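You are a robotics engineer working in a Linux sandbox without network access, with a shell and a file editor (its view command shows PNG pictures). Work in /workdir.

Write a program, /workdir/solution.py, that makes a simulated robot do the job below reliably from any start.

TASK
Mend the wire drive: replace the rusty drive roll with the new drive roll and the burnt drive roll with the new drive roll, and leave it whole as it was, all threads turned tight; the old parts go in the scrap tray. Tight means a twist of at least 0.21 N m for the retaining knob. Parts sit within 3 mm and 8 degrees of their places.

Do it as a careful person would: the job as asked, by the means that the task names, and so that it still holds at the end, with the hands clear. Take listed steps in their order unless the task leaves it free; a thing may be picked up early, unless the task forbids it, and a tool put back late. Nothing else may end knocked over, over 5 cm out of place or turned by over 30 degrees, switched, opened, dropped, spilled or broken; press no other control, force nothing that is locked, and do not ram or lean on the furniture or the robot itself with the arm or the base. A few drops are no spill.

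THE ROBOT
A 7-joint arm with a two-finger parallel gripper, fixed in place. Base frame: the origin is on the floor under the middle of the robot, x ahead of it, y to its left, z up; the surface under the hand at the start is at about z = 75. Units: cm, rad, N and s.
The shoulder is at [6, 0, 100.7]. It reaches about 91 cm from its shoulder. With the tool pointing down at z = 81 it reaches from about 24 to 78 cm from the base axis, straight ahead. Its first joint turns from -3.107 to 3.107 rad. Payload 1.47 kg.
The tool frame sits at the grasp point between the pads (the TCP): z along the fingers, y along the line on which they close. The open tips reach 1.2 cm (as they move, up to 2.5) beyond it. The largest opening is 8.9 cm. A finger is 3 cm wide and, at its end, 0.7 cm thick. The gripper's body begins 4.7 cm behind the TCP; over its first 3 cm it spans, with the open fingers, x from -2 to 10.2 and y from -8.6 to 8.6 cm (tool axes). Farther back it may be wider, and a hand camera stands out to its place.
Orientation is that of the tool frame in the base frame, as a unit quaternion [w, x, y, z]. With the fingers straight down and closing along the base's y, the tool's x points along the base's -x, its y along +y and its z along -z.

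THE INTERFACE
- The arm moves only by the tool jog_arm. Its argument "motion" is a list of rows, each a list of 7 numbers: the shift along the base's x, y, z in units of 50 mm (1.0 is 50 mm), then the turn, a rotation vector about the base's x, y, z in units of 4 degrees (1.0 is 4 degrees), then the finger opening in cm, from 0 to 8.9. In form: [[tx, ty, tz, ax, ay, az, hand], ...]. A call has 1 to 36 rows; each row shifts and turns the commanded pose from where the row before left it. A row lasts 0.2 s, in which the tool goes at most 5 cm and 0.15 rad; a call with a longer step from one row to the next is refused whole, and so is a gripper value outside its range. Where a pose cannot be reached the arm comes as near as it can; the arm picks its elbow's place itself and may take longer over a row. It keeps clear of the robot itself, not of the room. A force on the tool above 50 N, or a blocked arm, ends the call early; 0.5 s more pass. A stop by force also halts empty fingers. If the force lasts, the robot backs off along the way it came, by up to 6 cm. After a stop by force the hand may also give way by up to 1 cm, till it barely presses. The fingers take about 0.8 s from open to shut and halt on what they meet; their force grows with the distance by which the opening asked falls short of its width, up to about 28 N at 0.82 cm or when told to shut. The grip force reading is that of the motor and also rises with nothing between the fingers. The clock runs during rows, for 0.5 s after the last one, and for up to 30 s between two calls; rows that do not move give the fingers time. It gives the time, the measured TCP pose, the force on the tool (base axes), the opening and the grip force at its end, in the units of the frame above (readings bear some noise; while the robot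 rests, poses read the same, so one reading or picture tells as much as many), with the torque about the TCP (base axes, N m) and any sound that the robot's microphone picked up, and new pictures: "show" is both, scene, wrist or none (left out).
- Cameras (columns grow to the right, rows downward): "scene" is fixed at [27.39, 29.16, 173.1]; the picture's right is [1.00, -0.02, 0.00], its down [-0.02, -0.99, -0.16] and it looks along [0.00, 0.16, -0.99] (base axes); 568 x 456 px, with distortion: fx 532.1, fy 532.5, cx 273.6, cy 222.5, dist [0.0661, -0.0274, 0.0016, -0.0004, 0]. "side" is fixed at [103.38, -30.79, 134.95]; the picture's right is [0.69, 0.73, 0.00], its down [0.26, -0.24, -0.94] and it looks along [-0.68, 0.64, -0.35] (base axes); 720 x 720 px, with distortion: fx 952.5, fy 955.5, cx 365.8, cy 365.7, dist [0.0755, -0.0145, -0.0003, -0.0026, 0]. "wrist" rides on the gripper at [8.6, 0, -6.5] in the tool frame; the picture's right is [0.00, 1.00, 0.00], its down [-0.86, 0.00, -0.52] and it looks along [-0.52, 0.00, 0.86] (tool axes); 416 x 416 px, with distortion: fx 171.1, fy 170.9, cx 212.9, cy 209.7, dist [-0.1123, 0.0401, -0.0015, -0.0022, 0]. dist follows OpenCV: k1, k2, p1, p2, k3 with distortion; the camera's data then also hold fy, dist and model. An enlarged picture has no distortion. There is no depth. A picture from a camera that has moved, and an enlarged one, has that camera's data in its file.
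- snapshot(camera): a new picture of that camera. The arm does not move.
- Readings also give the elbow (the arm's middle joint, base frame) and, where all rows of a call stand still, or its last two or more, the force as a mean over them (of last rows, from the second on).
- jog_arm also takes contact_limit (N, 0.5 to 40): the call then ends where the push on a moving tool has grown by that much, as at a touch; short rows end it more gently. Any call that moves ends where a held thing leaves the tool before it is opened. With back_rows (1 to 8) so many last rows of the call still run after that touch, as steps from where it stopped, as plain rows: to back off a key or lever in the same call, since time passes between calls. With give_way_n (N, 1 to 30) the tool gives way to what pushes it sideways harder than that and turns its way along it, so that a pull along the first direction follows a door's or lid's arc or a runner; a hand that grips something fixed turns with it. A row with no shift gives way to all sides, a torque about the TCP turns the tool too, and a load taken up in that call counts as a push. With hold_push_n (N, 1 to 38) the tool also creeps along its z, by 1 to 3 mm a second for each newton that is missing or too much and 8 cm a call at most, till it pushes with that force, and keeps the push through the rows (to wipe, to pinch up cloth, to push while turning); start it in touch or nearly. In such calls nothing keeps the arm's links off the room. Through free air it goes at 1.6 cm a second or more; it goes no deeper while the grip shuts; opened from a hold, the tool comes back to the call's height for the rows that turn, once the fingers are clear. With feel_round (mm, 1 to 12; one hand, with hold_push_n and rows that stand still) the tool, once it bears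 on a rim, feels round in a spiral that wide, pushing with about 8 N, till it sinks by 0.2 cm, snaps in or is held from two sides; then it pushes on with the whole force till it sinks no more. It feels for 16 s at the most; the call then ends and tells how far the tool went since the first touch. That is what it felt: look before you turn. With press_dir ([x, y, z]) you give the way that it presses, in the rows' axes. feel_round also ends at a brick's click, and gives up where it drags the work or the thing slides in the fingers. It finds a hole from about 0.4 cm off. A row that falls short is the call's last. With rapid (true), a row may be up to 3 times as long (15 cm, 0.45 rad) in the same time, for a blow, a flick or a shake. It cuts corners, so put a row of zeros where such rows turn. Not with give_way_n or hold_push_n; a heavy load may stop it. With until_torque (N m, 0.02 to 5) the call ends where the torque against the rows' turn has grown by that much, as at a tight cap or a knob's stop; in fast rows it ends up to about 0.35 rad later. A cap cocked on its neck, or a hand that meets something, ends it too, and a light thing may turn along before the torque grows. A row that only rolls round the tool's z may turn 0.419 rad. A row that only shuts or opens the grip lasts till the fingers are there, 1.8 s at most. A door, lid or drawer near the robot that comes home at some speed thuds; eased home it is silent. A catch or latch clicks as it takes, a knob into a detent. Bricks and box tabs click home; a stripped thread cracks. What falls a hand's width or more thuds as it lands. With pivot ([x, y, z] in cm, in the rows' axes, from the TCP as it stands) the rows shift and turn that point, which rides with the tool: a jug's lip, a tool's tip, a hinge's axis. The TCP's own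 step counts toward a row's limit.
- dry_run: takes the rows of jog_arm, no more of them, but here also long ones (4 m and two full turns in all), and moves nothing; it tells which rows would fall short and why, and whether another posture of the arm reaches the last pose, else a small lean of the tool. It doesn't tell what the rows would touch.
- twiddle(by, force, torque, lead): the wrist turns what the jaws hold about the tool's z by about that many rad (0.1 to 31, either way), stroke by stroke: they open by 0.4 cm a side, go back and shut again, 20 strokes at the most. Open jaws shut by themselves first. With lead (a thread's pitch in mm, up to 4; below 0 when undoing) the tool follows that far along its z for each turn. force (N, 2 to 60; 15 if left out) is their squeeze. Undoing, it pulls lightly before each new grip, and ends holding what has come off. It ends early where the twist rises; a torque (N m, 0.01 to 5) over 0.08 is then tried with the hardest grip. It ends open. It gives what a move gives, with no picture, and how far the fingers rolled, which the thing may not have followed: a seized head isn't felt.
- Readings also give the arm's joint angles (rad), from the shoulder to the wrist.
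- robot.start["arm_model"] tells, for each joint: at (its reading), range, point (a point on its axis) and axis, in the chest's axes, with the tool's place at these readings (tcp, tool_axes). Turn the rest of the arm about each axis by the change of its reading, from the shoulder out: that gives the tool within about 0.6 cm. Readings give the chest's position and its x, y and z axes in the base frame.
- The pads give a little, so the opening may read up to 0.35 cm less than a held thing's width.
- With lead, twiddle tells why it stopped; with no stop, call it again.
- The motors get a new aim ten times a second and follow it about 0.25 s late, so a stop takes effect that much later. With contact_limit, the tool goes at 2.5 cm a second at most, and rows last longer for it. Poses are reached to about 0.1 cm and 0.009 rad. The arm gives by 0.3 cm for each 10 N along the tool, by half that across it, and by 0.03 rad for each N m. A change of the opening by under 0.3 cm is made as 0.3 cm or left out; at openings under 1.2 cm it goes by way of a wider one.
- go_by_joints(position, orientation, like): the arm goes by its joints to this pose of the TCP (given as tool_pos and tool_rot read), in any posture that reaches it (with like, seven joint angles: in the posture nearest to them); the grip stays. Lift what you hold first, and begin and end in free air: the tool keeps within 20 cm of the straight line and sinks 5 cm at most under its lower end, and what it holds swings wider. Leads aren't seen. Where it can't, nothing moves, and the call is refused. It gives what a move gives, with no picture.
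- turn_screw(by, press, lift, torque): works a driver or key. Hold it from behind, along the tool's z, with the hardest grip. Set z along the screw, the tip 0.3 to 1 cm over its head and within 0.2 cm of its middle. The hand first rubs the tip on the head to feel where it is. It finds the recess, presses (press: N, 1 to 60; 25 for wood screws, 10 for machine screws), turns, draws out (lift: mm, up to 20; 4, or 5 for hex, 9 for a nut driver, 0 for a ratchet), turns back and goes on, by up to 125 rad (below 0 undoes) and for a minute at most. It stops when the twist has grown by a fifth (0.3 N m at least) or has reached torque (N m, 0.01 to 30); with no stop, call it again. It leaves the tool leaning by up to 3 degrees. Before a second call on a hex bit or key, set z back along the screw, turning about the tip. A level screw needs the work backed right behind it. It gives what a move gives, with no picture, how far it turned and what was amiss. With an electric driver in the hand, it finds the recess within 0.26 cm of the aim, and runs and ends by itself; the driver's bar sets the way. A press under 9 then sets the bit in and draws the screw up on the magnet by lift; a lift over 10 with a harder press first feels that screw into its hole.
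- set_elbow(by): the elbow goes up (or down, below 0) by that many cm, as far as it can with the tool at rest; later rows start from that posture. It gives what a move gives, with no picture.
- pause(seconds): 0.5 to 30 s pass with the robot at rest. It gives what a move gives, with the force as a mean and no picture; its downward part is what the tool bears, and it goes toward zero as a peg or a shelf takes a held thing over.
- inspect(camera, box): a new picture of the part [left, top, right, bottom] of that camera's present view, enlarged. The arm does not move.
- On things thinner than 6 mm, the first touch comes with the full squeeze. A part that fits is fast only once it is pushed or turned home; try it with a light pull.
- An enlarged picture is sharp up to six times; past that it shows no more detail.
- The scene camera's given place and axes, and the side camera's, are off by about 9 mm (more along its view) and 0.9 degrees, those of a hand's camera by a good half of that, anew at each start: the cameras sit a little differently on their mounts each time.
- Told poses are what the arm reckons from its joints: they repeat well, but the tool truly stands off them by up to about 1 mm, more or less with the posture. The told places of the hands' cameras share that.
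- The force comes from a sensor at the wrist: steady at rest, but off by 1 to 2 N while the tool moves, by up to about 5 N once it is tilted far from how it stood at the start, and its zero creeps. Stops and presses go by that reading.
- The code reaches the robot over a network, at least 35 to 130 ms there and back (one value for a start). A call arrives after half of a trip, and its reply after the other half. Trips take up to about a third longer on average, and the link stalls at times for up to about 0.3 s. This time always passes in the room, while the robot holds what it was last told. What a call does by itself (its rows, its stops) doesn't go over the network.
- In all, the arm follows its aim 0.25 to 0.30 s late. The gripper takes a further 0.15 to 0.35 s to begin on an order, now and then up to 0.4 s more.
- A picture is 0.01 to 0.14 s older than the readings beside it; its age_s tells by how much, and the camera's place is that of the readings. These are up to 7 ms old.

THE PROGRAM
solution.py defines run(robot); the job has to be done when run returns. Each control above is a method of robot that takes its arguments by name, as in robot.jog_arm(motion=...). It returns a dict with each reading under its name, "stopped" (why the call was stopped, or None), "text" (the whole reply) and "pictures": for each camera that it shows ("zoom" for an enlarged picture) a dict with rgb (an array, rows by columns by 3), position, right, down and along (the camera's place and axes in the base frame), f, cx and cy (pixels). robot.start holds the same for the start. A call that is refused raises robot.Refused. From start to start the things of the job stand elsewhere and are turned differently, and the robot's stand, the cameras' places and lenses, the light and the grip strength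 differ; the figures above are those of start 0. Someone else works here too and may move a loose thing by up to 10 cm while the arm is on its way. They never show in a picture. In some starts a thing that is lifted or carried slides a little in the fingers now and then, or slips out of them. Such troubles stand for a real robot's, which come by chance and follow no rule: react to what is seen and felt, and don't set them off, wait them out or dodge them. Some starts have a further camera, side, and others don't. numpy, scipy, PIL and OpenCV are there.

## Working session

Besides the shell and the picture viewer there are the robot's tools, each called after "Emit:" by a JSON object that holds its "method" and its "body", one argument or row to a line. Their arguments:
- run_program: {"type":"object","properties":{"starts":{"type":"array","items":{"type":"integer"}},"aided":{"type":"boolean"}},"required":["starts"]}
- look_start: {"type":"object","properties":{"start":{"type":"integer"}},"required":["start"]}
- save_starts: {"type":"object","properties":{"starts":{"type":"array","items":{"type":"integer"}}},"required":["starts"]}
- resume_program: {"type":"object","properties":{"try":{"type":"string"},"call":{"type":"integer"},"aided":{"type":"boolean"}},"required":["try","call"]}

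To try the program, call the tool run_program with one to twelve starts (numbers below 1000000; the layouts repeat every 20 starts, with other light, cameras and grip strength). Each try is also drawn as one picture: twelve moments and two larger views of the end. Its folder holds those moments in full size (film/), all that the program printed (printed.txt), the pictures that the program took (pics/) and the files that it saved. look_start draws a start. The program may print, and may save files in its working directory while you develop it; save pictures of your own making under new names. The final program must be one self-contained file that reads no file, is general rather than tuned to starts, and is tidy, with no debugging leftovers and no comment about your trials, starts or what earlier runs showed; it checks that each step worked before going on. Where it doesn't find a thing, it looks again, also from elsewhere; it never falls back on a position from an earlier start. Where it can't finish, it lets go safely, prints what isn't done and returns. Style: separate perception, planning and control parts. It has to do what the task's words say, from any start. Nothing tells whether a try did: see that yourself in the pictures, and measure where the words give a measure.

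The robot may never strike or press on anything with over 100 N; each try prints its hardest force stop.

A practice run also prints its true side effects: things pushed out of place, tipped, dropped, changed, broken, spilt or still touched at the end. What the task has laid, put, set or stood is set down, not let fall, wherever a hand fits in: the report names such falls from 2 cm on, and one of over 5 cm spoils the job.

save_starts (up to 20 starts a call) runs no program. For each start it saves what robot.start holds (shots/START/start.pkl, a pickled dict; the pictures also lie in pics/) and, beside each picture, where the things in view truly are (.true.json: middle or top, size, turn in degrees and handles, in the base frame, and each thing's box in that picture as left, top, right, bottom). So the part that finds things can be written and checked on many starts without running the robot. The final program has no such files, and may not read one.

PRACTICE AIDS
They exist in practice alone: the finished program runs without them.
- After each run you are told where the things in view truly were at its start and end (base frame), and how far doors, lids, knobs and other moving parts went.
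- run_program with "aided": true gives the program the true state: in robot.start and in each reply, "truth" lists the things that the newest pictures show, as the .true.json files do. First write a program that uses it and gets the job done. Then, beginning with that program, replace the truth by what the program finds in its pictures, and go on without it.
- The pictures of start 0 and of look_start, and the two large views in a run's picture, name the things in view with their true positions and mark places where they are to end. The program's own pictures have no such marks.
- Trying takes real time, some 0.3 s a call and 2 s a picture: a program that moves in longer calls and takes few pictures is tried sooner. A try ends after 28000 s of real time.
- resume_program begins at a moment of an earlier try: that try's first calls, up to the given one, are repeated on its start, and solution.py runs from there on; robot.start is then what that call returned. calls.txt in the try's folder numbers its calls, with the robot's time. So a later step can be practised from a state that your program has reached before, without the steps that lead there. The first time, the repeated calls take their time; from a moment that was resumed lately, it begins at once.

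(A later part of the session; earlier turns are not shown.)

```bash
cd /workdir && cat src/a_geometry.py src/b_models.py
```

```text
"""Replace both rolls of a wire drive and screw the retaining knobs tight again.

Lengths are in cm and angles in rad. The parts of the file are: geometry, the models of the
things and of the hand, perception, planning, control, and the job that strings them together.
"""
import cv2
import numpy as np
from scipy import ndimage
from scipy.spatial import cKDTree
from scipy.spatial.transform import Rotation

# ----------------------------------------------------------------------------------------------
# Geometry
# ----------------------------------------------------------------------------------------------

UP = np.array([0.0, 0.0, 1.0])
DEG = np.pi / 180


def wrap(angle, period=2 * np.pi):
    return (angle + period / 2) % period - period / 2


def unit(vector):
    return vector / (np.linalg.norm(vector, axis=-1, keepdims=True) + 1e-12)


def heading(yaw):
    return np.array([np.cos(yaw), np.sin(yaw), 0.0])


def turn(rotvec):
    return Rotation.from_rotvec(rotvec).as_matrix()


def rotvec_of(matrix):
    return Rotation.from_matrix(matrix).as_rotvec()


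def angle_between(first, second):
    """The angle of the rotation from one pose's axes to another's."""
    return np.linalg.norm(rotvec_of(second.R @ first.R.T))


def swing(source, target):
    """The shortest rotation that takes one direction to another."""
    axis = np.cross(source, target)
    return turn(unit(axis) * np.arctan2(np.linalg.norm(axis), np.dot(source, target)))


class Pose:
    """A rigid transform: axes R (as columns) and origin p."""

    def __init__(self, p=(0, 0, 0), R=None):
        self.p = np.array(p, float)
        self.R = np.eye(3) if R is None else np.array(R, float)

    @staticmethod
    def level(p, yaw=0.0):
        return Pose(p, turn(UP * yaw))

    @staticmethod
    def hanging(p, yaw):
        """A tool pose with the fingers straight down and the camera towards yaw."""
        return Pose(p, turn(UP * yaw) @ np.diag([1.0, -1.0, -1.0]))

    def __matmul__(self, other):
        return Pose(self(other.p), self.R @ other.R)

    def __call__(self, points):
        return np.asarray(points, float) @ self.R.T + self.p

    def inverse(self):
        return Pose(-self.R.T @ self.p, self.R.T)

    def shifted(self, shift):
        return Pose(self.p + shift, self.R)

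    def nudged(self, step):
        """Moved by a shift and a rotation vector, both in its own axes."""
        return self @ Pose(step[:3], turn(step[3:]))

    @property
    def axis(self):
        return self.R[:, 2]

    @property
    def tilt(self):
        """The angle between the z axis and the plumb line."""
        return np.arccos(min(1.0, abs(self.axis[2])))

    @property
    def yaw(self):
        """The heading of the x axis once the z axis has been swung plumb."""
        x = swing(self.axis, UP * (1 if self.axis[2] >= 0 else -1)) @ self.R[:, 0]
        return np.arctan2(x[1], x[0])


def directions(count):
    """Unit vectors spread evenly over the sphere."""
    z = 1 - (2 * np.arange(count) + 1) / count
    a = np.arange(count) * np.pi * (3 - np.sqrt(5))
    return np.c_[np.sqrt(1 - z * z) * np.cos(a), np.sqrt(1 - z * z) * np.sin(a), z]


class Outline:
    """Points along a thing's edges, with their tangents.

    The thing lies to the left of the tangent, seen from above; shade is 1 where it is lighter
    than what is beside it, -1 where it is darker and 0 where either may be.
    """

    def __init__(self, points, tangents, shade=0):
        self.points = np.asarray(points, float)
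        self.tangents = unit(np.asarray(tangents, float))
        self.shade = np.zeros(len(self.points)) + shade

    def __add__(self, other):
        return Outline(np.vstack([self.points, other.points]),
                       np.vstack([self.tangents, other.tangents]),
                       np.concatenate([self.shade, other.shade]))

    def __len__(self):
        return len(self.points)

    def only(self, keep):
        return Outline(self.points[keep], self.tangents[keep], self.shade[keep])


def circle(centre, radius, count, shade=0):
    a = np.arange(count) * 2 * np.pi / count
    rim = np.c_[np.cos(a), np.sin(a), 0 * a]
    return Outline(np.asarray(centre) + radius * rim, np.cross(UP, rim), shade)


def polygon(corners, spacing, shade=0, margin=0.0):
    corners = np.asarray(corners, float)
    points, tangents = [], []
    for a, b in zip(corners, np.roll(corners, -1, 0)):
        length = np.linalg.norm(b - a)
        count = max(1, round((length - 2 * margin) / spacing))
        along = margin + (np.arange(count) + 0.5) / count * (length - 2 * margin)
        points += [a + (b - a) * s / length for s in along]
        tangents += [b - a] * count
    return Outline(points, tangents, shade)


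def rectangle(x, y, z):
    return [(x[0], y[0], z), (x[1], y[0], z), (x[1], y[1], z), (x[0], y[1], z)]


class Box:
    """A solid between limits in x, y and z."""

    def __init__(self, x, y, z):
        limits = np.sort(np.array([x, y, z], float))
        self.centre, self.half = limits.mean(1), np.diff(limits)[:, 0] / 2
        self.top = limits[2, 1]

    def cover(self, spacing):
        """Points over the top face."""
        x, y = [np.linspace(c - h, c + h, int(2 * h / spacing) + 2)
                for c, h in zip(self.centre[:2], self.half)]
        return np.array([(a, b, self.top) for a in x for b in y])

    def distance(self, points):
        over = np.abs(points - self.centre) - self.half
        return np.linalg.norm(np.maximum(over, 0), axis=-1) + np.minimum(over.max(-1), 0)


class Cylinder:
    """A solid whose axis runs along z."""

    def __init__(self, centre, radius, z):
        self.centre, self.radius, self.z = np.array(centre[:2], float), radius, z
        self.top = z[1]

    def cover(self, spacing):
        """Points over the top face."""
        return np.vstack([circle((*self.centre, self.top), r, int(7 * r / spacing) + 1).points
                          for r in np.arange(self.radius, 0, -spacing)])

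    def distance(self, points):
        out = np.linalg.norm(points[..., :2] - self.centre, axis=-1) - self.radius
        over = np.maximum(self.z[0] - points[..., 2], points[..., 2] - self.z[1])
        return (np.hypot(np.maximum(out, 0), np.maximum(over, 0))
                + np.minimum(np.maximum(out, over), 0))


def distance_to(solids, points):
    return np.min([solid.distance(points) for solid in solids], axis=0)


def hidden_by(solids, points, eye, margin=0.0):
    """Which points cannot be seen from the eye for these solids."""
    steps = np.r_[0.2:4:0.25, 4:20:0.6]
    ray = eye - points
    steps = np.minimum(steps, np.linalg.norm(ray, axis=1)[:, None] - 2.5)
    samples = points[:, None] + unit(ray)[:, None] * steps[..., None]
    return (distance_to(solids, samples) < np.minimum(margin, steps * 0.2 - 0.06)).any(1)


# ----------------------------------------------------------------------------------------------
# Models: the hand, the wire drive, its loose parts and the tray
# ----------------------------------------------------------------------------------------------

SURFACE_Z = 75.0
FULL_OPENING = 8.9
MOUNT_SPREAD = np.r_[[0.6] * 3, [0.6 * DEG] * 3]


def tip_reach(opening):
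    """How far the fingertips stand beyond the TCP."""
    return np.interp(opening, [0, 3, 4, 5, 6, FULL_OPENING], [2.55, 2.5, 2.43, 2.3, 2.12, 1.25])


def gripper_solids(opening, back=-30.0):
    """The gripper in the tool frame, each piece drawn out backwards as it sweeps on its way in."""
    tip, half = tip_reach(opening), opening / 2
    solids = [Box((-2.1, 2.1), (-5.2, 5.2), (back, -4.7)),
              Box((-3.4, 3.4), (-5.2, 5.2), (back, -10.0)),
              Box((-5.4, 0.0), (-1.8, 1.8), (back, -8.0))]
    for s in (-1, 1):
        solids += [Box((-1.5, 1.5), (s * half, s * (half + 0.7)), (back, tip)),
                   Box((-1.0, 1.0), (s * half, s * (half + 1.5)), (back, tip - 1.1)),
                   Box((-1.3, 1.3), (s * half, s * (half + 3.2)), (back, tip - 4.2)),
                   Box((-0.8, 0.8), (s * half, s * min(8.6, half + 5.2)), (back, tip - 5.6))]
    return solids


def hand_solids(opening):
    return gripper_solids(opening) + [Box((6.8, 10.3), (-1.8, 1.8), (-30, -4.7)),
                                      Box((2.0, 8.0), (-0.8, 0.8), (-30, -7.5))]


class Kind:
    """A turned part made of drums. Its frame has its origin in the bottom face and z along its axis.

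    It is held by its first drum, with the fingertips tip_height over the bottom face and its axis
    grip_shift towards the camera; the fingers pass it at the opening wide. It counts as seen when
    the share sure of its outline lies on a picture's edges. Rims are circles, given by their
    radius, height and number of points.
    """

    def __init__(self, name, drums, tip_height, grip_shift, wide, sure, rough_rims, fine_rims,
                 all_rims, bore=None):
        self.name, self.sure = name, sure
        self.tip_height, self.grip_shift, self.wide = tip_height, grip_shift, wide
        self.solids = [Cylinder((0, 0), radius, z) for radius, z in drums]
        self.radius, (waist, self.height) = drums[0]
        self.width, self.grip_height = 2 * self.radius, (waist + self.height) / 2
        self.rough_rims, self.fine_rims, self.all_rims = rough_rims, fine_rims, all_rims
        self.rim_points = np.vstack([circle((0, 0, z), radius, 24).points
                                     for radius, ends in drums for z in ends])
        self.bore = []
        if bore:
            a = (np.arange(6) + 0.5) * np.pi / 3
            corners = np.c_[np.cos(a), np.sin(a), 0 * a] * bore / np.cos(np.pi / 6)
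            self.bore = [polygon(corners + UP * z, 0.1, margin=0.1) for z in (self.height, 0)]

    def visible(self, rims, more, eye):
        first, *others = [circle((0, 0, z), radius, count) for radius, z, count in rims] + more
        outline = sum(others, first)
        return outline.only(~hidden_by(self.solids, outline.points, eye))

    def contour(self, eye):
        """The edges that are seen from whichever side the eye is on."""
        flanks, distance = [], np.linalg.norm(eye[:2])
        for drum in self.solids:
            if distance > 2 * drum.radius:
                z = np.arange(drum.z[0] + 0.1, drum.z[1], 0.12)[:, None]
                for side in (-1, 1):
                    a = np.arctan2(eye[1], eye[0]) + side * np.arccos(drum.radius / distance)
                    flanks.append(Outline(drum.radius * heading(a) + z * UP, 0 * z + UP))
        return self.visible(self.all_rims, self.bore + flanks, eye)

    def from_above(self, rims, eye):
        if unit(eye - self.height * UP)[2] < 0.25:
            return self.contour(eye)
        return self.visible(rims, self.bore[:1], eye)

    def rough(self, eye):
        return self.from_above(self.rough_rims, eye)

    def fine(self, eye):
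        return self.from_above(self.fine_rims, eye)

    def face(self, eye):
        return self.from_above(self.fine_rims[:1], eye)

    def cover(self, pose):
        return pose(np.vstack([solid.cover(0.4) for solid in self.solids] + [self.rim_points]))

    def middle(self, pose):
        return pose(self.height / 2 * UP)

    def grip_point(self, pose):
        return pose(self.grip_height * UP)

    def facing(self, pose, direction):
        """The same pose, told with the axis towards a direction if the part's ends are alike."""
        if self.bore and pose.axis @ direction < 0:
            return pose @ Pose(self.height * UP, turn([np.pi, 0, 0]))
        return pose

    def bottom(self, pose):
        """The height of the part's lowest point."""
        return pose(self.rim_points)[:, 2].min()


ROLL = Kind("drive roll", drums=[(2.0, (0, 1.4))], bore=0.98,
            tip_height=0.3, grip_shift=0.4, wide=4.8, sure=0.6,
            rough_rims=[(1.97, 1.38, 60)],
            fine_rims=[(1.945, 1.4, 72), (2.0, 1.345, 36)],
            all_rims=[(1.97, 1.38, 60), (1.97, 0.02, 60), (2.0, 0.575, 20), (2.0, 0.825, 20)])
KNOB = Kind("retaining knob", drums=[(1.5, (1.4, 2.8)), (0.9, (0.4, 1.4)), (1.35, (0, 0.4))],
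            tip_height=0.7, grip_shift=0.0, wide=3.7, sure=0.45,
            rough_rims=[(1.46, 2.78, 60), (1.47, 1.4, 30), (1.35, 0.0, 30)],
            fine_rims=[(1.44, 2.8, 60), (1.485, 2.755, 60), (1.475, 1.4, 60), (1.31, 0.4, 30),
                       (1.35, 0.02, 60)],
            all_rims=[(1.47, 2.78, 48), (1.475, 1.41, 48), (1.34, 0.39, 44), (1.34, 0.01, 44),
                      (0.44, 0.0, 30)])

# The drive's frame lies midway between the two shafts at the height of the gears' top faces,
# with x along the wire and y towards the pressure rollers.
SHAFT_X = 4.2
DECK_Z = -0.8
FOOT_Z = -5.8
STUD_TOP = 2.7
THREAD_START = 2.15
THREAD_PITCH_MM = 1.25
TIGHT_TWIST = 0.21
HEX_STEP = np.pi / 3
DECK_MIDDLE, DECK_HALF = np.array([0.0, 1.2]), np.array([10.0, 6.5])
DECK_CORNER = np.array([8.0, -3.4, DECK_Z])
KNOB_STAND = np.array([0.0, 5.4, -0.2])
FREE_BEHIND = 17.0
TRAY_SIZE = np.array([8.8, 16.0])
TRAY_WALL = 0.6
TRAY_FLOOR, TRAY_RIM = 0.4, 2.5


def gear(centre, teeth, root, tip):
    corners = (np.arange(teeth)[:, None] - 0.38 + [-0.395, -0.145, 0.145, 0.395]).ravel()
    a, r = corners * 2 * np.pi / teeth, np.tile([root, tip, tip, root], teeth)
    outline = polygon(np.c_[r * np.cos(a), r * np.sin(a), 0 * a] + centre, 1.0, shade=1)
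    return outline.only(np.arange(len(outline)) % 2 == 0)


def drive_solids():
    solids = [Box((-10, 10), (-5.3, 7.7), (FOOT_Z, DECK_Z)),
              Box((2.3, 6.7), (7.7, 13.7), (FOOT_Z, -1.1)),
              Box((-8.5, 8.5), (3.0, 6.2), (DECK_Z, -0.2)),
              Cylinder((0, -1.2), 1.75, (DECK_Z, 0))]
    for x in (-8.6, 0, 8.6):
        solids += [Box((x - 0.8, x + 0.8), (1.75, 2.9), (DECK_Z, 1.2)),
                   Box((x - 1.3, x + 1.3), (1.7, 2.3), (0.4, 1.0))]
    for s in (-1, 1):
        solids += [Cylinder((s * SHAFT_X, 0), 2.7, (DECK_Z, 0)),
                   Cylinder((s * SHAFT_X, 3.63), 1.5, (0, 1.4)),
                   Cylinder((s * 8.0, 5.45), 0.97, (1.6, 3.9))]
    return solids


def shaft_solids(x, count=2):
    """A shaft with so many parts on it: first its roll, then its knob."""
    parts = [Cylinder((x, 0), ROLL.radius, (0, ROLL.height)),
             Cylinder((x, 0), KNOB.radius + 0.07, (ROLL.height, ROLL.height + KNOB.height))]
    return [Cylinder((x, 0), 1.1, (0, ROLL.height)),
            Cylinder((x, 0), 0.4, (ROLL.height, STUD_TOP))] + parts[:count]


class DriveShape:
    """The edges of the drive that are there whatever is on its shafts."""

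    def __init__(self):
        plain = polygon(rectangle((-9.94, 9.94), (-5.24, 7.65), -1.0), 1.0, -1, margin=0.8)
        self.teeth = gear((0, -1.2, 0), 21, 1.55, 1.75)
        for s in (-1, 1):
            plate = rectangle(sorted([s * 0.83, s * 8.46]), (3.04, 6.17), -0.2)
            plain += (polygon(plate, 0.4, 1, margin=0.3)
                      + circle((s * SHAFT_X, 3.63, 1.5), 0.5, 20, -1)
                      + circle((s * SHAFT_X, 3.63, 1.4), 1.46, 20, 1)
                      + circle((s * 8.0, 5.45, 3.9), 0.88, 12))
            self.teeth += gear((s * SHAFT_X, 0, 0), 33, 2.5, 2.7)
        self.plain = plain
        self.blockers = [solid for solid in drive_solids() if solid.top > 0.5]
        self.blockers += shaft_solids(-SHAFT_X) + shaft_solids(SHAFT_X)

    def visible(self, outline, eye):
        return outline.only(~hidden_by(self.blockers, outline.points + 0.1 * UP, eye, 0.1))

    def rough(self, eye):
        return self.visible(self.plain, eye)

    def fine(self, eye):
        return self.visible(self.plain + self.teeth, eye)

    def gears(self, eye):
        return self.visible(self.teeth, eye)

    @staticmethod
    def picture(x, y):
        """Roughly how light the drive and what is round it look from above."""
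        side = np.abs(x)
        light = np.where((side < 10) & (y > -5.3) & (y < 7.7), 0.25, 0.6)
        light[(side > 0.8) & (side < 8.5) & (y > 3) & (y < 6.2)] = 0.85
        for (cx, cy), radius, value in [((0, -1.2), 1.7, 0.6), ((SHAFT_X, 0), 2.6, 0.6),
                                        ((SHAFT_X, 0), 2.0, 0.25), ((SHAFT_X, 3.6), 1.5, 0.8),
                                        ((SHAFT_X, 3.6), 0.5, 0.3), ((8.0, 5.45), 0.9, 0.4)]:
            light[np.hypot(side - cx, y - cy) < radius] = value
        return light


DRIVE = DriveShape()
```

```bash
cd /workdir && cat src/c_fit.py src/f_control.py
```

```text
# ----------------------------------------------------------------------------------------------
# Perception: pictures and the fitting of outlines to them
# ----------------------------------------------------------------------------------------------

def told_pose(picture):
    axes = np.c_[picture["right"], picture["down"], picture["along"]]
    return Pose(picture["position"], Rotation.from_matrix(axes).as_matrix())


class Lens:
    def __init__(self, picture):
        self.f = np.array([picture["f"], picture.get("fy", picture["f"])], float)
        self.centre = np.array([picture["cx"], picture["cy"]], float)
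        self.dist = picture.get("dist")
        self.size = np.array(picture["rgb"].shape[1::-1])

    def project(self, local):
        """The pixels of points given in the camera's axes."""
        xy = np.clip(local[..., :2] / np.maximum(local[..., 2:], 0.5), -2.5, 2.5)
        if self.dist is not None:
            k1, k2, p1, p2, k3 = self.dist
            x, y = xy[..., 0], xy[..., 1]
            r2 = x * x + y * y
            gain = 1 + r2 * (k1 + r2 * (k2 + r2 * k3))
            xy = np.stack([x * gain + 2 * p1 * x * y + p2 * (r2 + 2 * x * x),
                           y * gain + p1 * (r2 + 2 * y * y) + 2 * p2 * x * y], -1)
        return xy * self.f + self.centre

    def shows(self, pixels, border=2):
        return ((pixels >= border) & (pixels <= self.size - 1 - border)).all(-1)


class View:
    """A picture with its camera; hand holds the tool's pose and the solids that ride on it."""

    def __init__(self, picture, mount=None, hand=None):
        self.rgb = picture["rgb"].astype(np.float32)
        self.lens = Lens(picture)
        self.told = told_pose(picture)
        self.camera = self.told @ (mount or Pose())
        self.hand = hand
        self.smooth = cv2.GaussianBlur(np.sqrt(self.rgb + 20) * 20, (0, 0), 0.8)

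    def project(self, points):
        return self.lens.project(self.camera.inverse()(points))

    def sample(self, pixels, image=None):
        pixels = pixels.astype(np.float32)
        return cv2.remap(self.smooth if image is None else image, pixels[..., 0], pixels[..., 1],
                         cv2.INTER_LINEAR, borderMode=cv2.BORDER_REPLICATE)

    def sees(self, points):
        seen = self.lens.shows(self.project(points))
        if self.hand:
            tool, solids = self.hand
            back = tool.inverse()
            seen &= ~hidden_by(solids, back(points), back(self.camera.p), 0.15)
        return seen


class Edges:
    """An outline as one view shows it, and the picture's edges that go with it."""

    def __init__(self, view, shape, pose):
        outline = shape(pose.inverse()(view.camera.p))
        outline = outline.only(view.sees(pose(outline.points)))
        local = (view.camera.inverse() @ pose)(outline.points)
        self.view, self.points, self.shade = view, outline.points, outline.shade
        self.pixels = view.lens.project(local)
        along = unit(view.project(pose(outline.points + 0.02 * outline.tangents)) - self.pixels)
        self.along, self.normals = along, along[:, ::-1] * [1, -1]
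        self.scale = view.lens.f[0] / np.maximum(local[:, 2], 1)
        self.targets = self.strength = None

    def contrast(self, change):
        """How well changes of colour across the edges suit the outline."""
        size = np.linalg.norm(change, axis=-1) / np.sqrt(3)
        shade = self.shade.reshape((-1,) + (1,) * (size.ndim - 1))
        return np.where(shade * change.mean(-1) < 0, 0, size)

    def match(self, reach):
        """Find the edge within reach of each point, along its normal."""
        width = np.maximum(reach * self.scale, 1.5)[:, None]
        steps = np.arange(-np.ceil(width.max()) - 1.5, np.ceil(width.max()) + 1.6, 0.5)
        line = self.pixels[:, None] + self.normals[:, None] * steps[:, None]
        colour = sum(self.view.sample(line + s * self.along[:, None]) for s in (-1, 0, 1)) / 3
        slope, steps = self.contrast(colour[:, 2:] - colour[:, :-2]), steps[1:-1]
        before, here, after = slope[:, :-2], slope[:, 1:-1], slope[:, 2:]
        steps = steps[1:-1]
        peak = (here >= before) & (here > after) & (np.abs(steps) <= width)
        best = np.argmax(peak * np.sqrt(here) * np.exp(-(steps / width) ** 2), axis=1)
        at = np.arange(len(best)), best
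        between = (before[at] - after[at]) / np.minimum(
            2 * (before[at] - 2 * here[at] + after[at]), -1e-6)
        offset = steps[best] + 0.5 * np.clip(between, -0.5, 0.5)
        self.targets = self.pixels + self.normals * offset[:, None]
        self.strength = here[at] * peak[at]
        return self

    def shift_scores(self, reach, step):
        """How well the whole outline fits at each shift across the picture; shifts are in cm."""
        scale = np.median(self.scale)
        step = max(step, 1 / scale)
        span = np.arange(-np.ceil(reach / step), np.ceil(reach / step) + 1) * step
        shifts = np.stack(np.meshgrid(span, span), -1).reshape(-1, 2)
        at = self.pixels[:, None] + shifts * self.scale[:, None, None]
        across = self.normals[:, None] * 1.5 * step * scale
        change = self.view.sample(at + across) - self.view.sample(at - across)
        return shifts, np.sqrt(np.minimum(self.contrast(change), 60)).mean(0)

    def best_shift(self, reach):
        """The sideways shift of the whole outline, in the base frame, that fits the best."""
        shifts, scores = self.shift_scores(reach, 0.05)
        return self.view.camera.R[:, :2] @ shifts[scores.argmax()]

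    def errors(self, pose):
        """The distances from the matched edges in cm, and their derivatives."""
        relative = self.view.camera.inverse() @ pose
        local = relative(self.points)
        error = ((self.view.lens.project(local) - self.targets) * self.normals).sum(1) / self.scale
        push = np.c_[self.normals, -(self.normals * local[:, :2]).sum(1) / local[:, 2]]
        own = push @ relative.R
        return error, np.c_[own, np.cross(self.points, own), -push, -np.cross(local, push)]


EDGE_NOISE = 0.04
FAINT_EDGE = 2.5


def adjust(matches, pose, prior, spread, tolerance, mount=None):
    """Move a pose, and the camera's mount if one is given, onto matched edges."""
    free = 6 if mount is None else 12
    stiffness = 1 / np.r_[spread, MOUNT_SPREAD][:free] ** 2
    for _ in range(4):
        offset = prior.inverse() @ pose
        drift = np.r_[offset.p, rotvec_of(offset.R)]
        if mount is not None:
            drift = np.r_[drift, mount.p, rotvec_of(mount.R)]
            for edges in matches:
                edges.view.camera = edges.view.told @ mount
        normal, pull = np.diag(stiffness), -stiffness * drift
        for edges in matches:
            error, slopes = edges.errors(pose)
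            weight = (edges.strength ** 2 / (edges.strength ** 2 + 4 * FAINT_EDGE ** 2)
                      / (1 + (error / np.maximum(tolerance, 0.3 / edges.scale)) ** 2)
                      / EDGE_NOISE ** 2)
            normal += slopes[:, :free].T * weight @ slopes[:, :free]
            pull -= slopes[:, :free].T @ (weight * error)
        step = np.linalg.solve(normal, pull)
        pose = pose.nudged(step[:6])
        if mount is not None:
            mount = mount.nudged(step[6:])
    return pose, mount


def match_all(views, shape, pose, reach):
    found = [Edges(view, shape, pose) for view in views]
    return [edges.match(reach) for edges in found if len(edges.points) >= 8]


def support(views, shape, pose, within=0.04):
    """The share of an outline's points that lie on an edge in the pictures."""
    hits = [(np.abs(edges.errors(pose)[0]) < np.maximum(within, 0.6 / edges.scale))
            & (edges.strength > FAINT_EDGE) for edges in match_all(views, shape, pose, 3 * within)]
    return float(np.concatenate(hits).mean()) if hits else 0.0


def fit(views, shape, pose, spread, reaches, prior=None):
    """The pose near a guess at which an outline lies on the edges of the pictures."""
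    prior = prior or pose
    for reach in reaches:
        pose, _ = adjust(match_all(views, shape, pose, reach), pose, prior, spread, reach / 4)
    return pose



# ----------------------------------------------------------------------------------------------
# Control
# ----------------------------------------------------------------------------------------------

class Trouble(Exception):
    """A step did not work; the cost is what that takes from the tries that are left for it."""

    cost = 1


class NotFound(Trouble):
    """A whole search has been in vain."""

    cost = 3


class Part:
    """A loose part: its pose where last known, and its pose in the tool frame while it is held."""

    def __init__(self, kind, state="", pose=None):
        self.kind, self.state, self.pose, self.held = kind, state, pose, None
        self.name = f"{state} {kind.name}".strip()
        self.fallen, self.failed_grasps = False, []


class Arm:
    """Moves the tool and the fingers, and checks that they did as they were told.

    The pose is the one measured, the aim the one commanded.
    """

    ROWS = 36
    SETTLING_ROWS = 3
    TOUCH = 3.0
    SQUEEZE = 0.4
    ELBOW_UP = [-0.4, 0.0, 1.5, 0.0, 1.3, 0.0]

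    def __init__(self, robot):
        self.robot, self.load = robot, None
        self.read(robot.start)
        self.aim, self.opening = self.pose, min(self.width, FULL_OPENING)

    def read(self, reply):
        w, x, y, z = reply["tool_rot"]
        self.pose = Pose(reply["tool_pos"], Rotation.from_quat([x, y, z, w]).as_matrix())
        self.width, self.joints = reply["gripper_width"], reply["joint angles"]
        self.moment, self.grip_force = np.array(reply["moment"]), reply["grip_force"]
        self.stopped = reply.get("stopped") or ""

    def is_at(self, goal, shift=0.4, angle=2.5 * DEG):
        return np.linalg.norm(goal.p - self.pose.p) < shift and angle_between(self.pose, goal) < angle

    @property
    def wound_up(self):
        """Whether the elbow has drifted so far that a joint is near its stop."""
        return np.abs(self.joints[0:5:2]).max() > 2.6

    def holds(self, kind):
        return self.grip_force > 3 and abs(self.width - kind.width) < 0.3

    def jog(self, poses, **options):
        """Lead the aim through poses, one to a row, until something stops the arm."""
        for first in range(0, len(poses), self.ROWS):
            leg = [self.aim] + poses[first:first + self.ROWS]
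            rows = [[*(b.p - a.p) / 5, *rotvec_of(b.R @ a.R.T) / (4 * DEG), self.opening]
                    for a, b in zip(leg, leg[1:])]
            self.read(self.robot.jog_arm(motion=np.array(rows).tolist(), **options))
            followed = not self.stopped and self.is_at(leg[-1])
            self.aim = leg[-1] if followed else self.pose
            self.check_load()
            if not followed:
                return

    def check_load(self):
        load = self.load
        if load:
            load.pose = self.pose @ load.held
            if not self.holds(load.kind):
                self.load, load.fallen = None, True
                raise Trouble(f"the {load.name} slipped out of the fingers")

    def go(self, goal, shift_step, **options):
        for _ in range(2):
            poses = path(self.aim, goal, -self.joints[6], shift_step, 0.13)[1:]
            self.jog(poses + poses[-1:] * self.SETTLING_ROWS, **options)
            if self.stopped or self.is_at(goal):
                break
        error = self.aim.inverse() @ self.pose
        self.aim = self.aim.nudged(0.25 * np.r_[error.p, rotvec_of(error.R)])

    def move(self, *goals, shift_step=2.5):
        """Go through free air."""
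        for goal in goals:
            if not self.is_at(goal, 0.15, 0.8 * DEG):
                self.go(goal, shift_step)
                if not self.is_at(goal, 0.8, 4 * DEG):
                    raise Trouble(f"the arm fell short ({self.stopped or 'out of reach'})")

    def approach(self, goal):
        """Go slowly where the hand is near things."""
        self.go(goal, 0.3, contact_limit=self.TOUCH)
        if not self.is_at(goal):
            raise Trouble("the hand met something on its way")

    def probe(self, shift, shift_step=0.1, limit=TOUCH):
        """Go on by a shift until the tool touches something. Tells whether it did."""
        shares = np.linspace(0, 1, int(np.linalg.norm(shift) / shift_step) + 2)[1:]
        self.jog([self.aim.shifted(share * shift) for share in shares], contact_limit=limit)
        return bool(self.stopped)

    def feel_in(self):
        """Feel round for the way down, and end with the held part resting lightly."""
        self.jog([self.aim] * 10, hold_push_n=8, feel_round=3, press_dir=[0, 0, -1])
        if not self.stopped:
            self.probe(-0.5 * UP, shift_step=0.05, limit=2.0)

    def set_opening(self, opening):
        self.load, self.opening = None, min(opening, FULL_OPENING)
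        self.jog([self.aim] * 2)

    def take(self, part, pose):
        """Close the fingers on a part, only so far that they cannot flick it away if it slips."""
        self.set_opening(part.kind.width - self.SQUEEZE)
        if not self.holds(part.kind):
            self.jog([self.aim] * 3)
        if not self.holds(part.kind):
            self.set_opening(max(self.width, part.kind.width) + 0.9)
            raise Trouble(f"the fingers missed the {part.name}")
        self.carry(part, pose)

    def carry(self, part, pose):
        self.load, self.opening = part, part.kind.width - self.SQUEEZE
        part.pose, part.held = pose, part.kind.facing(self.pose.inverse() @ pose, -UP)
        part.fallen, part.failed_grasps = False, []

    def unwind(self):
        """Change to the posture with the elbow up, near the robot and high over the bench."""
        goal = lookout(bearing(self.pose.p))
        self.move(goal)
        x, y, z, w = Rotation.from_matrix(goal.R).as_quat()
        self.read(self.robot.go_by_joints(position=goal.p.tolist(), orientation=[w, x, y, z],
                                          like=[goal.yaw, *self.ELBOW_UP]))
        self.aim = self.pose

    def twiddle(self, **options):
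        self.load = None
        self.read(self.robot.twiddle(force=30, **options))
        self.aim, self.opening = self.pose, min(self.width, FULL_OPENING)
        return self.stopped

    def bears_twist(self, twist):
        """Whether what the open fingers stand round holds against a clockwise twist."""
        opening, zero = self.opening, self.moment[2]
        self.set_opening(0.0)
        felt = 0.0
        for _ in range(12):
            self.jog([self.aim @ Pose.level((0, 0, 0), 0.5 * DEG)] * 3)
            felt = self.moment[2] - zero
            if felt >= twist:
                break
        self.set_opening(opening)
        return felt >= twist
```

```bash
cd /workdir && cat src/d_find.py; cat dev/hook.py; cat dev/x_drop.py
```

```text
# ----------------------------------------------------------------------------------------------
# Perception: finding the things
# ----------------------------------------------------------------------------------------------

class Plan:
    """A view laid out on a level plane: square, rows along y, with the scale in px per cm."""

    def __init__(self, view, centre, half, scale):
        self.centre, self.scale = np.array(centre, float), scale
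        self.half = int(half * scale)
        span = np.arange(-self.half, self.half + 1) / scale
        self.points = self.centre + np.stack([*np.meshgrid(span, span), np.zeros((len(span),) * 2)],
                                             -1)
        pixels = view.project(self.points)
        density = view.lens.f[0] / max(5.0, view.camera.p[2] - centre[2]) / scale
        image = cv2.GaussianBlur(view.rgb, (0, 0), max(0.5, 0.4 * density))
        self.rgb = view.sample(pixels, image)
        ahead = view.camera.inverse()(self.points)[..., 2] > 3
        coarse = self.points[::4, ::4]
        seen = view.sees(coarse.reshape(-1, 3)).reshape(coarse.shape[:2])
        seen = np.repeat(np.repeat(seen, 4, 0), 4, 1)[:len(span), :len(span)]
        self.seen = seen & ahead & view.lens.shows(pixels)

    def point(self, column, row):
        return self.centre + np.array([column - self.half, row - self.half, 0]) / self.scale

    def best_match(self, values, picture, x_range, y_range, yaws):
        """Where a picture, given as a function of x and y, is most like the values."""
        x, y = np.meshgrid(np.arange(*x_range, 1 / self.scale), np.arange(*y_range, 1 / self.scale))
        template = cv2.GaussianBlur(picture(x, y).astype(np.float32), (0, 0), 0.7)
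        values = np.where(self.seen, values, values[self.seen].mean()).astype(np.float32)
        best, pose = -1.0, None
        for yaw in yaws:
            to_plan = cv2.getRotationMatrix2D((self.half, self.half), -yaw / DEG, 1.0)
            turned = cv2.warpAffine(values, to_plan, values.shape, borderValue=float(values.mean()),
                                    flags=cv2.INTER_LINEAR | cv2.WARP_INVERSE_MAP)
            scores = cv2.matchTemplate(turned, template, cv2.TM_CCOEFF_NORMED)
            _, score, _, corner = cv2.minMaxLoc(scores)
            if score > best:
                origin = np.array(corner) - np.array([x_range[0], y_range[0]]) * self.scale
                best, pose = score, Pose.level(self.point(*to_plan @ [*origin, 1]), yaw)
        return best, pose


def ground_of(view, z):
    """The middle and half the width of what a view shows of a level plane."""
    camera = view.camera
    height = camera.p[2] - z
    ahead = camera.axis[:2] / max(0.7, -camera.axis[2])
    half = min(55.0, 1.1 * height * view.lens.size.max() / 2 / view.lens.f[0])
    return np.r_[camera.p[:2] + height * ahead, z], max(half, 22.0)


def spot_drive(view):
    """The score and rough pose of what looks most like the drive."""
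    plan = Plan(view, *ground_of(view, SURFACE_Z - FOOT_Z), scale=2.5)
    return plan.best_match(plan.rgb.mean(-1), DRIVE.picture, (-11.6, 11.7), (-6.8, 9.3),
                           np.arange(0, 360, 4) * DEG)


UPRIGHT = np.r_[2.0, 2.0, 0.03, 0.1 * DEG, 0.1 * DEG, 10 * DEG]
UNKNOWN = np.r_[2.0, 2.0, 1.0, 2 * DEG, 2 * DEG, 10 * DEG]


def fit_drive(view, guess, spread=UPRIGHT, reach=0.0):
    """The drive's pose in one view, and the share of the gears' teeth that bear it out."""
    pose = guess
    if reach:
        edges = Edges(view, DRIVE.rough, guess)
        if len(edges.points) < 30:
            return guess, 0.0
        shift = edges.best_shift(reach)
        ray = unit(guess.p - view.camera.p)
        pose = guess.shifted(shift - ray * shift[2] / ray[2])
        pose = fit([view], DRIVE.rough, pose, spread, (0.6, 0.45, 0.3), guess)
    pose = fit([view], DRIVE.rough, pose, spread, (0.25, 0.15), guess)
    pose = fit([view], DRIVE.fine, pose, spread, (0.1, 0.06), guess)
    return pose, support([view], DRIVE.gears, pose)


def calibrate(sightings, mount, drive):
    """The hand camera's true place on its mount and the drive's pose, from views of the drive.

    Each sighting is a view and the drive's pose in its camera's axes.
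    """
    prior = Pose.level([*drive.p[:2], SURFACE_Z - FOOT_Z], drive.yaw)
    spread = np.r_[3.0, 3.0, 1.0, 0.5 * DEG, 0.5 * DEG, 10 * DEG]
    matches = [Edges(view, DRIVE.fine, view.camera @ seen).match(0.06) for view, seen in sightings]
    for tolerance in (1.0, 0.2, 0.05, 0.03):
        drive, mount = adjust(matches, drive, prior, spread, tolerance, mount)
    for view, _ in sightings:
        view.camera = view.told @ mount
    return mount, drive


def colour_on(views, pose, radius, z, blockers=()):
    """The median colour on a circle about a pose's z axis."""
    points, colours = circle((0, 0, z), radius, 48).points, []
    for view in views:
        seen = view.sees(pose(points))
        if blockers:
            seen &= ~hidden_by(blockers, points, pose.inverse()(view.camera.p), 0.1)
        colours += list(view.sample(view.project(pose(points))[None], view.rgb)[0][seen])
    return np.median(colours, axis=0) if colours else np.ones(3)


def roll_state(colour):
    """Rust is brown and burnt steel violet; a new roll is grey, or mirrors the light blue above."""
    red, green, blue = colour / colour.mean()
    return "rusty" if red - green > 0.25 else "burnt" if blue > 1.08 and green < 0.96 else "new"


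def is_black(colour):
    return colour.max() < 0.6 and np.ptp(colour) < 0.35 * colour.mean()


def spot_rounds(view, kind, centre, half, count=6):
    """Scores and places of what looks most like a part's top face, on the centre's level."""
    plan = Plan(view, centre, half, scale=8)
    image = np.sqrt(plan.rgb + 20) * 20
    gx, gy = (cv2.Sobel(image, cv2.CV_32F, *order) / 8 for order in ((1, 0), (0, 1)))
    rings = [kind.radius] + ([1.05] if kind.bore else [])
    evidence = [[] for _ in rings]
    roughness = 0

    def at(values, radius, a):
        shift = np.array([[1, 0, -radius * plan.scale * np.cos(a)],
                          [0, 1, -radius * plan.scale * np.sin(a)]])
        return cv2.warpAffine(values, shift, values.shape)

    for a in np.arange(24) * np.pi / 12:
        out = np.linalg.norm(gx * np.cos(a) + gy * np.sin(a), axis=-1)
        round_about = np.linalg.norm(gy * np.cos(a) - gx * np.sin(a), axis=-1)
        edge = np.sqrt(np.clip((out - round_about) / 15, 0, 1)).astype(np.float32) * plan.seen
        for found, radius in zip(evidence, rings):
            found.append(np.max([at(edge, radius * s, a) for s in (0.86, 0.93, 1, 1.07)], axis=0))
        busy = np.clip(np.hypot(out, round_about) / 25, 0, 1).astype(np.float32)
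        roughness = roughness + at(busy, 0.74 * kind.radius if kind.bore else 0.7, a) / 24
    score = np.prod([np.mean(found, axis=0) for found in evidence], axis=0) ** (1 / len(rings))
    score = cv2.GaussianBlur(score * (1 - roughness), (0, 0), 1.0)
    rows, columns = np.nonzero((score == ndimage.maximum_filter(score, 17)) & (score > 0.25))
    order = np.argsort(-score[rows, columns])[:count]
    return [(float(score[r, c]), plan.point(c, r)) for r, c in zip(rows[order], columns[order])]


RESTING = np.r_[1.0, 1.0, 1.0, 20 * DEG, 20 * DEG, 30 * DEG]


def fit_part(views, kind, guess, spread, reaches=(0.3, 0.2, 0.1), prior=None):
    """A part's pose near a guess, and the share of its face's edges that bear it out."""
    prior = prior or guess
    pose = fit(views, kind.rough, guess, spread, reaches, prior)
    pose = fit(views, kind.fine, pose, spread, (0.06, 0.04, 0.04), prior)
    return pose, support(views, kind.face, pose, 0.03)


def fit_standing(view, kind, top):
    """A part whose top face is near a point; a roll may lean and be turned any way."""
    if not kind.bore:
        guess = Pose(top - kind.height * UP)
        guess = guess.shifted(Edges(view, kind.rough, guess).best_shift(1.0))
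        return fit_part([view], kind, guess, RESTING)
    results = []
    leans = [np.zeros(3)] + [20 * DEG * d for d in circle((0, 0, 0), 1, 6).points]
    for lean in leans:
        for yaw in np.arange(3) * HEX_STEP / 3:
            axes = turn(lean) @ turn(UP * yaw)
            guess = Pose(top - kind.height * axes[:, 2], axes)
            results.append(fit_part([view], kind, guess, RESTING, (0.5, 0.35, 0.2, 0.1)))
            if results[-1][1] > 0.9:
                return results[-1]
    return max(results, key=lambda result: result[1])


def fallen_guesses(views, kind, near):
    """Poses, unlike each other, at which a part's outline roughly suits the views."""
    span = np.arange(-1.8, 1.9, 0.15)
    grid = np.stack(np.meshgrid(span, span, span), -1)
    axes = np.vstack([directions(100), circle((0, 0, 0), 1, 24).points, UP])
    lookups, found = {}, []
    for axis in axes[axes @ [0, 1e-3, 1] >= 0] if kind.bore else axes:
        pose, total = Pose(near - axis * kind.height / 2, swing(UP, axis)), 0
        for view in views:
            shifts, scores = Edges(view, kind.contour, pose).shift_scores(2.2, 0.13)
            if view not in lookups:
                local, there = view.camera.inverse()(near), view.camera.inverse()(near + grid)
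                seen_shifts = there[..., :2] * local[2] / there[..., 2:] - local[:2]
                lookups[view] = cKDTree(shifts).query(seen_shifts)[1]
            total = total + scores[lookups[view]]
        peaks = total == ndimage.maximum_filter(total, 9)
        found += [(score, pose.shifted(shift)) for score, shift in zip(total[peaks], grid[peaks])]
    guesses = []
    for _, pose in sorted(found, key=lambda guess: -guess[0]):
        gaps = [np.linalg.norm((kind.middle(pose) - kind.middle(other))[:2]) for other in guesses]
        if np.count_nonzero(np.less(gaps, 0.7)) < 4:
            guesses.append(pose)
        if len(guesses) == 16:
            break
    return guesses


def fit_fallen(views, kind, near):
    """A part whose middle is near a point, however it lies, and the share that bears it out."""
    def best_of(guesses):
        poses = [fit(views, kind.contour, guess, RESTING, (0.35, 0.25, 0.15, 0.1, 0.06))
                 for guess in guesses]
        return max(((pose, support(views, kind.contour, pose)) for pose in poses),
                   key=lambda result: result[1])

    pose, share = best_of(fallen_guesses(views, kind, near))
    if kind.bore:
        pose, share = best_of(pose @ Pose.level((0, 0, 0), spin * HEX_STEP / 4) for spin in range(4))
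    return kind.facing(pose, UP), share


def redness(rgb):
    """How far colours are those of the scrap tray, from 0 to 1."""
    red, green, blue = np.moveaxis(rgb, -1, 0)
    return np.clip(((red - np.maximum(green, blue)) / (red + 10) - 0.25) / 0.25, 0, 1)


def spot_changes(before, after, centre, half):
    """Points on the centre's level that cover where two views from one place differ."""
    plans = [Plan(view, centre, half, scale=6) for view in (before, after)]
    seen = plans[0].seen & plans[1].seen
    gain = np.median((plans[0].rgb[seen] + 1) / (plans[1].rgb[seen] + 1), axis=0)
    old, new = (np.sqrt(rgb + 20) * 20 for rgb in (plans[0].rgb, plans[1].rgb * gain))
    near = np.ones((3, 3), np.uint8)
    excess = np.maximum(new - cv2.dilate(old, near), cv2.erode(old, near) - new).max(-1)
    change = np.clip((excess - 5) / 15, 0, 1) * (seen & (redness(plans[1].rgb) < 0.9))
    spots = []
    while len(spots) < 24:
        score = cv2.GaussianBlur(change.astype(np.float32), (0, 0), 1.2 * plans[0].scale)
        _, most, _, (column, row) = cv2.minMaxLoc(score)
        if most < 0.12:
            break
        spots.append(plans[0].point(column, row))
        change[np.linalg.norm(plans[0].points - spots[-1], axis=-1) < 2.4] = 0
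    return spots


def levelled(pose):
    """A pose that is level within what a picture can tell, made quite level."""
    return Pose.level(pose.p, pose.yaw) if pose.axis[2] > np.cos(4 * DEG) else pose


IN_HAND = np.r_[0.5, 0.05, 0.5, 2 * DEG, 15 * DEG, 10 * DEG]


def fit_held(view, kind, held):
    """A held part's pose in the tool frame, which may have slid from the one expected."""
    tool, results = view.hand[0], []
    for pitch in np.array([0, 12, -12, 25, -25, 40, -40]) * DEG:
        axes = turn([0, pitch, 0]) @ held.R
        guess = tool @ Pose(kind.middle(held) - axes[:, 2] * kind.height / 2, axes)
        for start in (guess, guess.shifted(Edges(view, kind.rough, guess).best_shift(1.2))):
            pose, _ = fit_part([view], kind, start, IN_HAND, prior=guess)
            results.append((tool.inverse() @ pose, support([view], kind.fine, pose, 0.025)))
        if max(share for _, share in results) > 0.75:
            break
    return max(results, key=lambda result: result[1])


def spot_tray(view, floor_z):
    """The score and pose of what looks most like the red tray; its long side is along y."""
    plan = Plan(view, *ground_of(view, floor_z + TRAY_RIM), scale=4)

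    def picture(x, y):
        return 1.0 * ((np.abs(x) < TRAY_SIZE[0] / 2) & (np.abs(y) < TRAY_SIZE[1] / 2))

    ranges = [(-half - 1.5, half + 1.6) for half in TRAY_SIZE / 2]
    values = redness(plan.rgb) + np.random.default_rng(0).normal(0, 0.02, plan.seen.shape)
    score, pose = plan.best_match(values, picture, *ranges, np.arange(0, 180, 2) * DEG)
    return score, pose.shifted(-TRAY_RIM * UP)


class Sweep:
    """A view without distortion, made ready to be compared with others plane by plane."""

    BLIND = 500.0

    def __init__(self, view):
        (fx, fy), (cx, cy) = view.lens.f, view.lens.centre
        self.eye, self.size = view.camera.p, tuple(int(n) for n in view.lens.size)
        self.rays = view.camera.R @ np.linalg.inv([[fx, 0, cx], [0, fy, cy], [0, 0, 1]])
        self.detail = (view.smooth - cv2.GaussianBlur(view.smooth, (0, 0), 4)) / view.smooth.mean()
        self.detail *= 200
        columns, rows = np.meshgrid(*(np.arange(4, n, 8) for n in self.size))
        far = self.eye + 25 * unit(self.through(columns.ravel(), rows.ravel()))
        blind = ndimage.binary_dilation(~view.sees(far).reshape(rows.shape), iterations=2)
        self.blind = cv2.resize(blind.astype(np.uint8), self.size) > 0

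    def through(self, columns, rows):
        """The rays through pixels."""
        return np.c_[columns, rows, np.ones(len(rows))] @ self.rays.T

    def mismatch(self, other, z):
        """How unlike each pixel is to the other view, if what it shows lies at height z."""
        onto = np.outer(self.eye - other.eye, self.rays[2]) / (z - self.eye[2]) + self.rays
        image = np.where(other.blind[..., None], np.float32(self.BLIND), other.detail)
        warped = cv2.warpPerspective(image, np.linalg.inv(other.rays) @ onto, self.size,
                                     flags=cv2.INTER_LINEAR | cv2.WARP_INVERSE_MAP,
                                     borderValue=(self.BLIND,) * 3)
        return cv2.blur(np.abs(warped - self.detail).sum(-1), (7, 7))


def raised_points(views, floor_z, highest):
    """Points on the edges of whatever stands on the floor.

    The first view is the middle one; the others follow in pairs, taken from opposite sides of it.
    """
    first, *others = (Sweep(view) for view in views)
    height = first.eye[2]
    levels = height - 1 / np.linspace(1 / height, 1 / (height - highest), 96)
    costs = np.array([sum(np.minimum(first.mismatch(a, z), first.mismatch(b, z))
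                          for a, b in zip(others[::2], others[1::2])) / 2 for z in levels])
    best, least = costs.argmin(0), costs.min(0)
    energy = cv2.blur(np.abs(first.detail).sum(-1), (7, 7))
    slope = np.hypot(*np.gradient(first.detail, axis=(0, 1))).sum(-1)
    on_edge = (slope > 3) & (slope > 0.8 * ndimage.maximum_filter(slope, 5)) & ~first.blind
    sure = (least < 0.65 * energy) & (least < 0.7 * costs[levels < floor_z + 0.3].min(0))
    rows, columns = np.nonzero(on_edge & sure & (best < len(levels) - 1)
                               & (levels[best] > floor_z + 0.6))
    rays = first.through(columns, rows)
    points = first.eye + rays * ((levels[best[rows, columns]] - height) / rays[:, 2])[:, None]
    points = points[cKDTree(points).query_ball_point(points, 0.6, return_length=True) >= 6]
    return points[np.unique(np.round(points / 0.2), axis=0, return_index=True)[1]]


def filled_out(points, floor_z):
    """The points, and more round the tall ones: glass shows little but its foot and highlights."""
    tall = points[points[:, 2] > floor_z + 6.5]
    if len(tall) == 0:
        return points
    gaps, nearest = cKDTree(tall[:, :2]).query(points[:, :2])
    under = np.c_[points[:, :2], tall[nearest, 2] + 1.0][gaps < 2.2]
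    return np.vstack([points] + [under + shift for shift in circle((0, 0, 0), 0.4, 6).points])


class Eyes:
    """The cameras. The mount is where the hand's camera truly sits, against where it is told."""

    def __init__(self, robot, arm):
        self.robot, self.arm, self.mount = robot, arm, Pose()
        picture = self.snapshot("wrist")
        self.lens, self.on_tool = Lens(picture), arm.pose.inverse() @ told_pose(picture)

    def snapshot(self, camera):
        return self.robot.snapshot(camera=camera)["pictures"][camera]

    def overview(self):
        return View(self.snapshot("scene"))

    def hand_view(self, picture, past_load=True):
        solids, load = gripper_solids(self.arm.width), self.arm.load
        if load and past_load:
            solids.append(Cylinder(load.held.p, load.kind.radius + 0.3, (-5, load.held.p[2] + 0.3)))
        return View(picture, self.mount, (self.arm.pose, solids))

    def wide(self):
        return self.hand_view(self.snapshot("wrist"))

    def close_up(self, point, half, past_load=True):
        """An enlarged view that reaches about half to each side of a point."""
        local = (self.arm.pose @ self.on_tool @ self.mount).inverse()(point)
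        rim = self.lens.project(local + circle((0, 0, 0), half, 8).points)
        size = int(np.clip(np.ptp(rim, axis=0).max(), 30, self.lens.size.min()))
        corner = np.clip((rim.min(0) + rim.max(0) - size) / 2, 0, self.lens.size - size).astype(int)
        reply = self.robot.inspect(camera="wrist", box=[int(v) for v in (*corner, *corner + size)])
        return self.hand_view(reply["pictures"]["zoom"], past_load)


# ---- development hook (not part of the final program)
import pickle as _pickle, time as _time, traceback as _tb
_state = {"n": 0, "job": None, "clock": 0}
def _P(p):
    if not p: return "None"
    return "[%.2f %.2f %.2f y%.1f t%.1f]" % (*p.p, p.yaw / DEG, p.tilt / DEG)
def _log(*a): print("%6.1f" % _state["clock"], *a)
_read = Arm.read
def _r(self, reply):
    _read(self, reply); _state["clock"] = reply["clock"]
    _log("   arm", _P(self.pose), "w", self.width, "g", self.grip_force, "F", reply["wrist_force"], "Mz", reply["moment"][2], "j", *[round(reply["joint angles"][i], 2) for i in (0, 2, 6)], self.stopped[:110])
    extra = [l for l in reply["text"].split("\n") if l and not l.startswith(("clock", "tool_", "wrist_f", "moment", "gripper_w", "grip_f", "joint a", "elbow", "chest", "stopped"))]
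    if extra: _log("      text", " | ".join(extra)[:300])
Arm.read = _r
_hv = Eyes.hand_view
def _h(self, picture, past_load=True):
    v = _hv(self, picture, past_load); _state["n"] += 1; v.n = _state["n"]
    pic = dict(picture); pic["rgb"] = cv2.imencode(".png", picture["rgb"])[1]
    ld = self.arm.load
    _pickle.dump({"pic": pic, "mount": (self.mount.p, self.mount.R), "tool": (self.arm.pose.p, self.arm.pose.R), "w": self.arm.width,
                  "held": ld and (ld.kind.name, ld.held.p, ld.held.R), "past": past_load,
                  "drive": _state["job"].bench and (_state["job"].bench.drive.p, _state["job"].bench.drive.R)}, open("v%03d.pkl" % v.n, "wb"))
    return v
Eyes.hand_view = _h
def _wrapf(name, show):
    f = globals()[name]
    def g(*a, **k):
        _state["depth"] = _state.get("depth", 0) + 1; t = _time.process_time()
        try: r = f(*a, **k)
        finally: _state["depth"] -= 1
        if _state["depth"] == 0: _log("  ", name, "v%d" % _state["n"], show(r, a), "%.1fs" % (_time.process_time() - t))
        return r
    globals()[name] = g
for _n in ("fit_drive", "fit_part", "fit_standing", "fit_held", "fit_fallen"): _wrapf(_n, lambda r, a: _P(r[0]) + " %.2f" % r[1])
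for _n in ("spot_drive", "spot_tray"): _wrapf(_n, lambda r, a: _P(r[1]) + " %.2f" % r[0])
_wrapf("spot_rounds", lambda r, a: " ".join("%.2f@(%.1f,%.1f,%.1f)" % (s, *p) for s, p in r))
_wrapf("calibrate", lambda r, a: str(r[0].p.round(2)) + _P(r[1]))
_wrapf("plan_grasp", lambda r, a: r and _P(r) + " held " + _P(r.inverse() @ a[1]) + " room %.2f" % clearance(r, a[0].wide, np.vstack([a[3], a[4]]), 3))
_wrapf("plan_setting_down", lambda r, a: _P(r) + " part " + _P(r @ a[1]) + " room %.2f" % clearance(r, a[0].wide, a[3], 3))
_wrapf("spot_changes", lambda r, a: "(v%d) " % a[0].n + " ".join("(%.1f,%.1f)" % tuple(p[:2]) for p in r))
_ff = fit_fallen
def fit_fallen(views, kind, near):
    _log("   fallen?", kind.name, "v%d" % views[0].n, near.round(2).tolist()); return _ff(views, kind, near)
_wrapf("is_black", lambda r, a: str(r) + str(a[0].round(2)))
_wrapf("raised_points", lambda r, a: len(r))
_wrapf("roll_state", lambda r, a: r + str((a[0] / a[0].mean()).round(2)))
def _wrapm(cls, name):
    f = getattr(cls, name)
    def g(self, *a, **k):
        _log(">", name, *[getattr(x, "name", x if isinstance(x, (float, str)) else "") for x in a])
        return f(self, *a, **k)
    g.__name__ = name; setattr(cls, name, g)
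for _n in ("survey", "find", "pick", "park", "look_at_tray", "lower"): _wrapm(Station, _n)
for _n in ("take_off_knob", "scrap_roll", "mount_roll", "mount_knob", "line_up"): _wrapm(Job, _n)
_init = Job.__init__
def _i(self, robot): _state["job"] = self; _init(self, robot)
Job.__init__ = _i
_run = run
def run(robot):
    import io, contextlib
    buf = io.StringIO()
    try:
        with contextlib.redirect_stdout(buf): _run(robot)
    except Exception as e: buf.write("RECOVERED\n" if str(e) == "recovered" else _tb.format_exc())
    open("log.txt", "w").write(buf.getvalue())
    print("\n".join(l for l in buf.getvalue().split("\n") if not l[:7].strip().replace(".", "").isdigit())[-900:], "clock", _state["clock"])

# ---- practice only: let a carried part fall once, to exercise the recovery
_drop = {"done": False, "way": 0.0, "loads": 0}
_jog, _carry, _run2 = Arm.jog, Arm.carry, run
def _c(self, part, pose):
    _drop["loads"] = _drop.get("step", 0); _drop["way"] = 0.0; _carry(self, part, pose)
def _j(self, poses, **o):
    if self.load and not _drop["done"] and _drop["loads"] == _drop["which"]:
        last = self.aim
        for i, p in enumerate(poses):
            _drop["way"] += np.linalg.norm(p.p - last.p); last = p
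            if _drop["way"] > _drop["after"]:
                _drop["done"] = True
                _jog(self, poses[:i + 1], **o)
                _log("DROP", self.load.name, _P(self.load.pose)); print("dropping", self.load.name, _P(_state["job"].bench.drive.inverse() @ self.load.pose))
                self.opening = self.load.kind.width + 0.6
                return _jog(self, poses[i:i + 2] + [poses[min(i + 1, len(poses) - 1)]] * 4)
    return _jog(self, poses, **o)
Arm.jog, Arm.carry = _j, _c
_rr = Job.replace_roll
def _once(self, old, x):
    _rr(self, old, x); self.clear_hand(); raise SystemExit
def run(robot):
    rng = np.random.default_rng(int(abs(robot.start["pictures"]["scene"]["position"][0] * 1000)) + SEED)
    _drop["which"] = int(rng.choice(WHICH)); _drop["after"] = {1: rng.uniform(1, 9), 2: rng.uniform(3, 27), 3: rng.uniform(4, 32), 4: rng.uniform(2, 11)}[_drop["which"]]
    _run2(robot)
_persist = Job.persist
def _p(self, step, *a):
    _drop["step"] = {"take_off_knob": 1, "scrap_roll": 2, "mount_roll": 3, "mount_knob": 4}.get(step.__name__, 0)
    r = _persist(self, step, *a)
    if (_drop["done"] or _drop["loads"] >= _drop["which"]) and step.__name__ in STOP_AFTER:
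        self.clear_hand(); raise _Enough("recovered")
    return r
class _Enough(Exception): pass
Job.persist = _p
```

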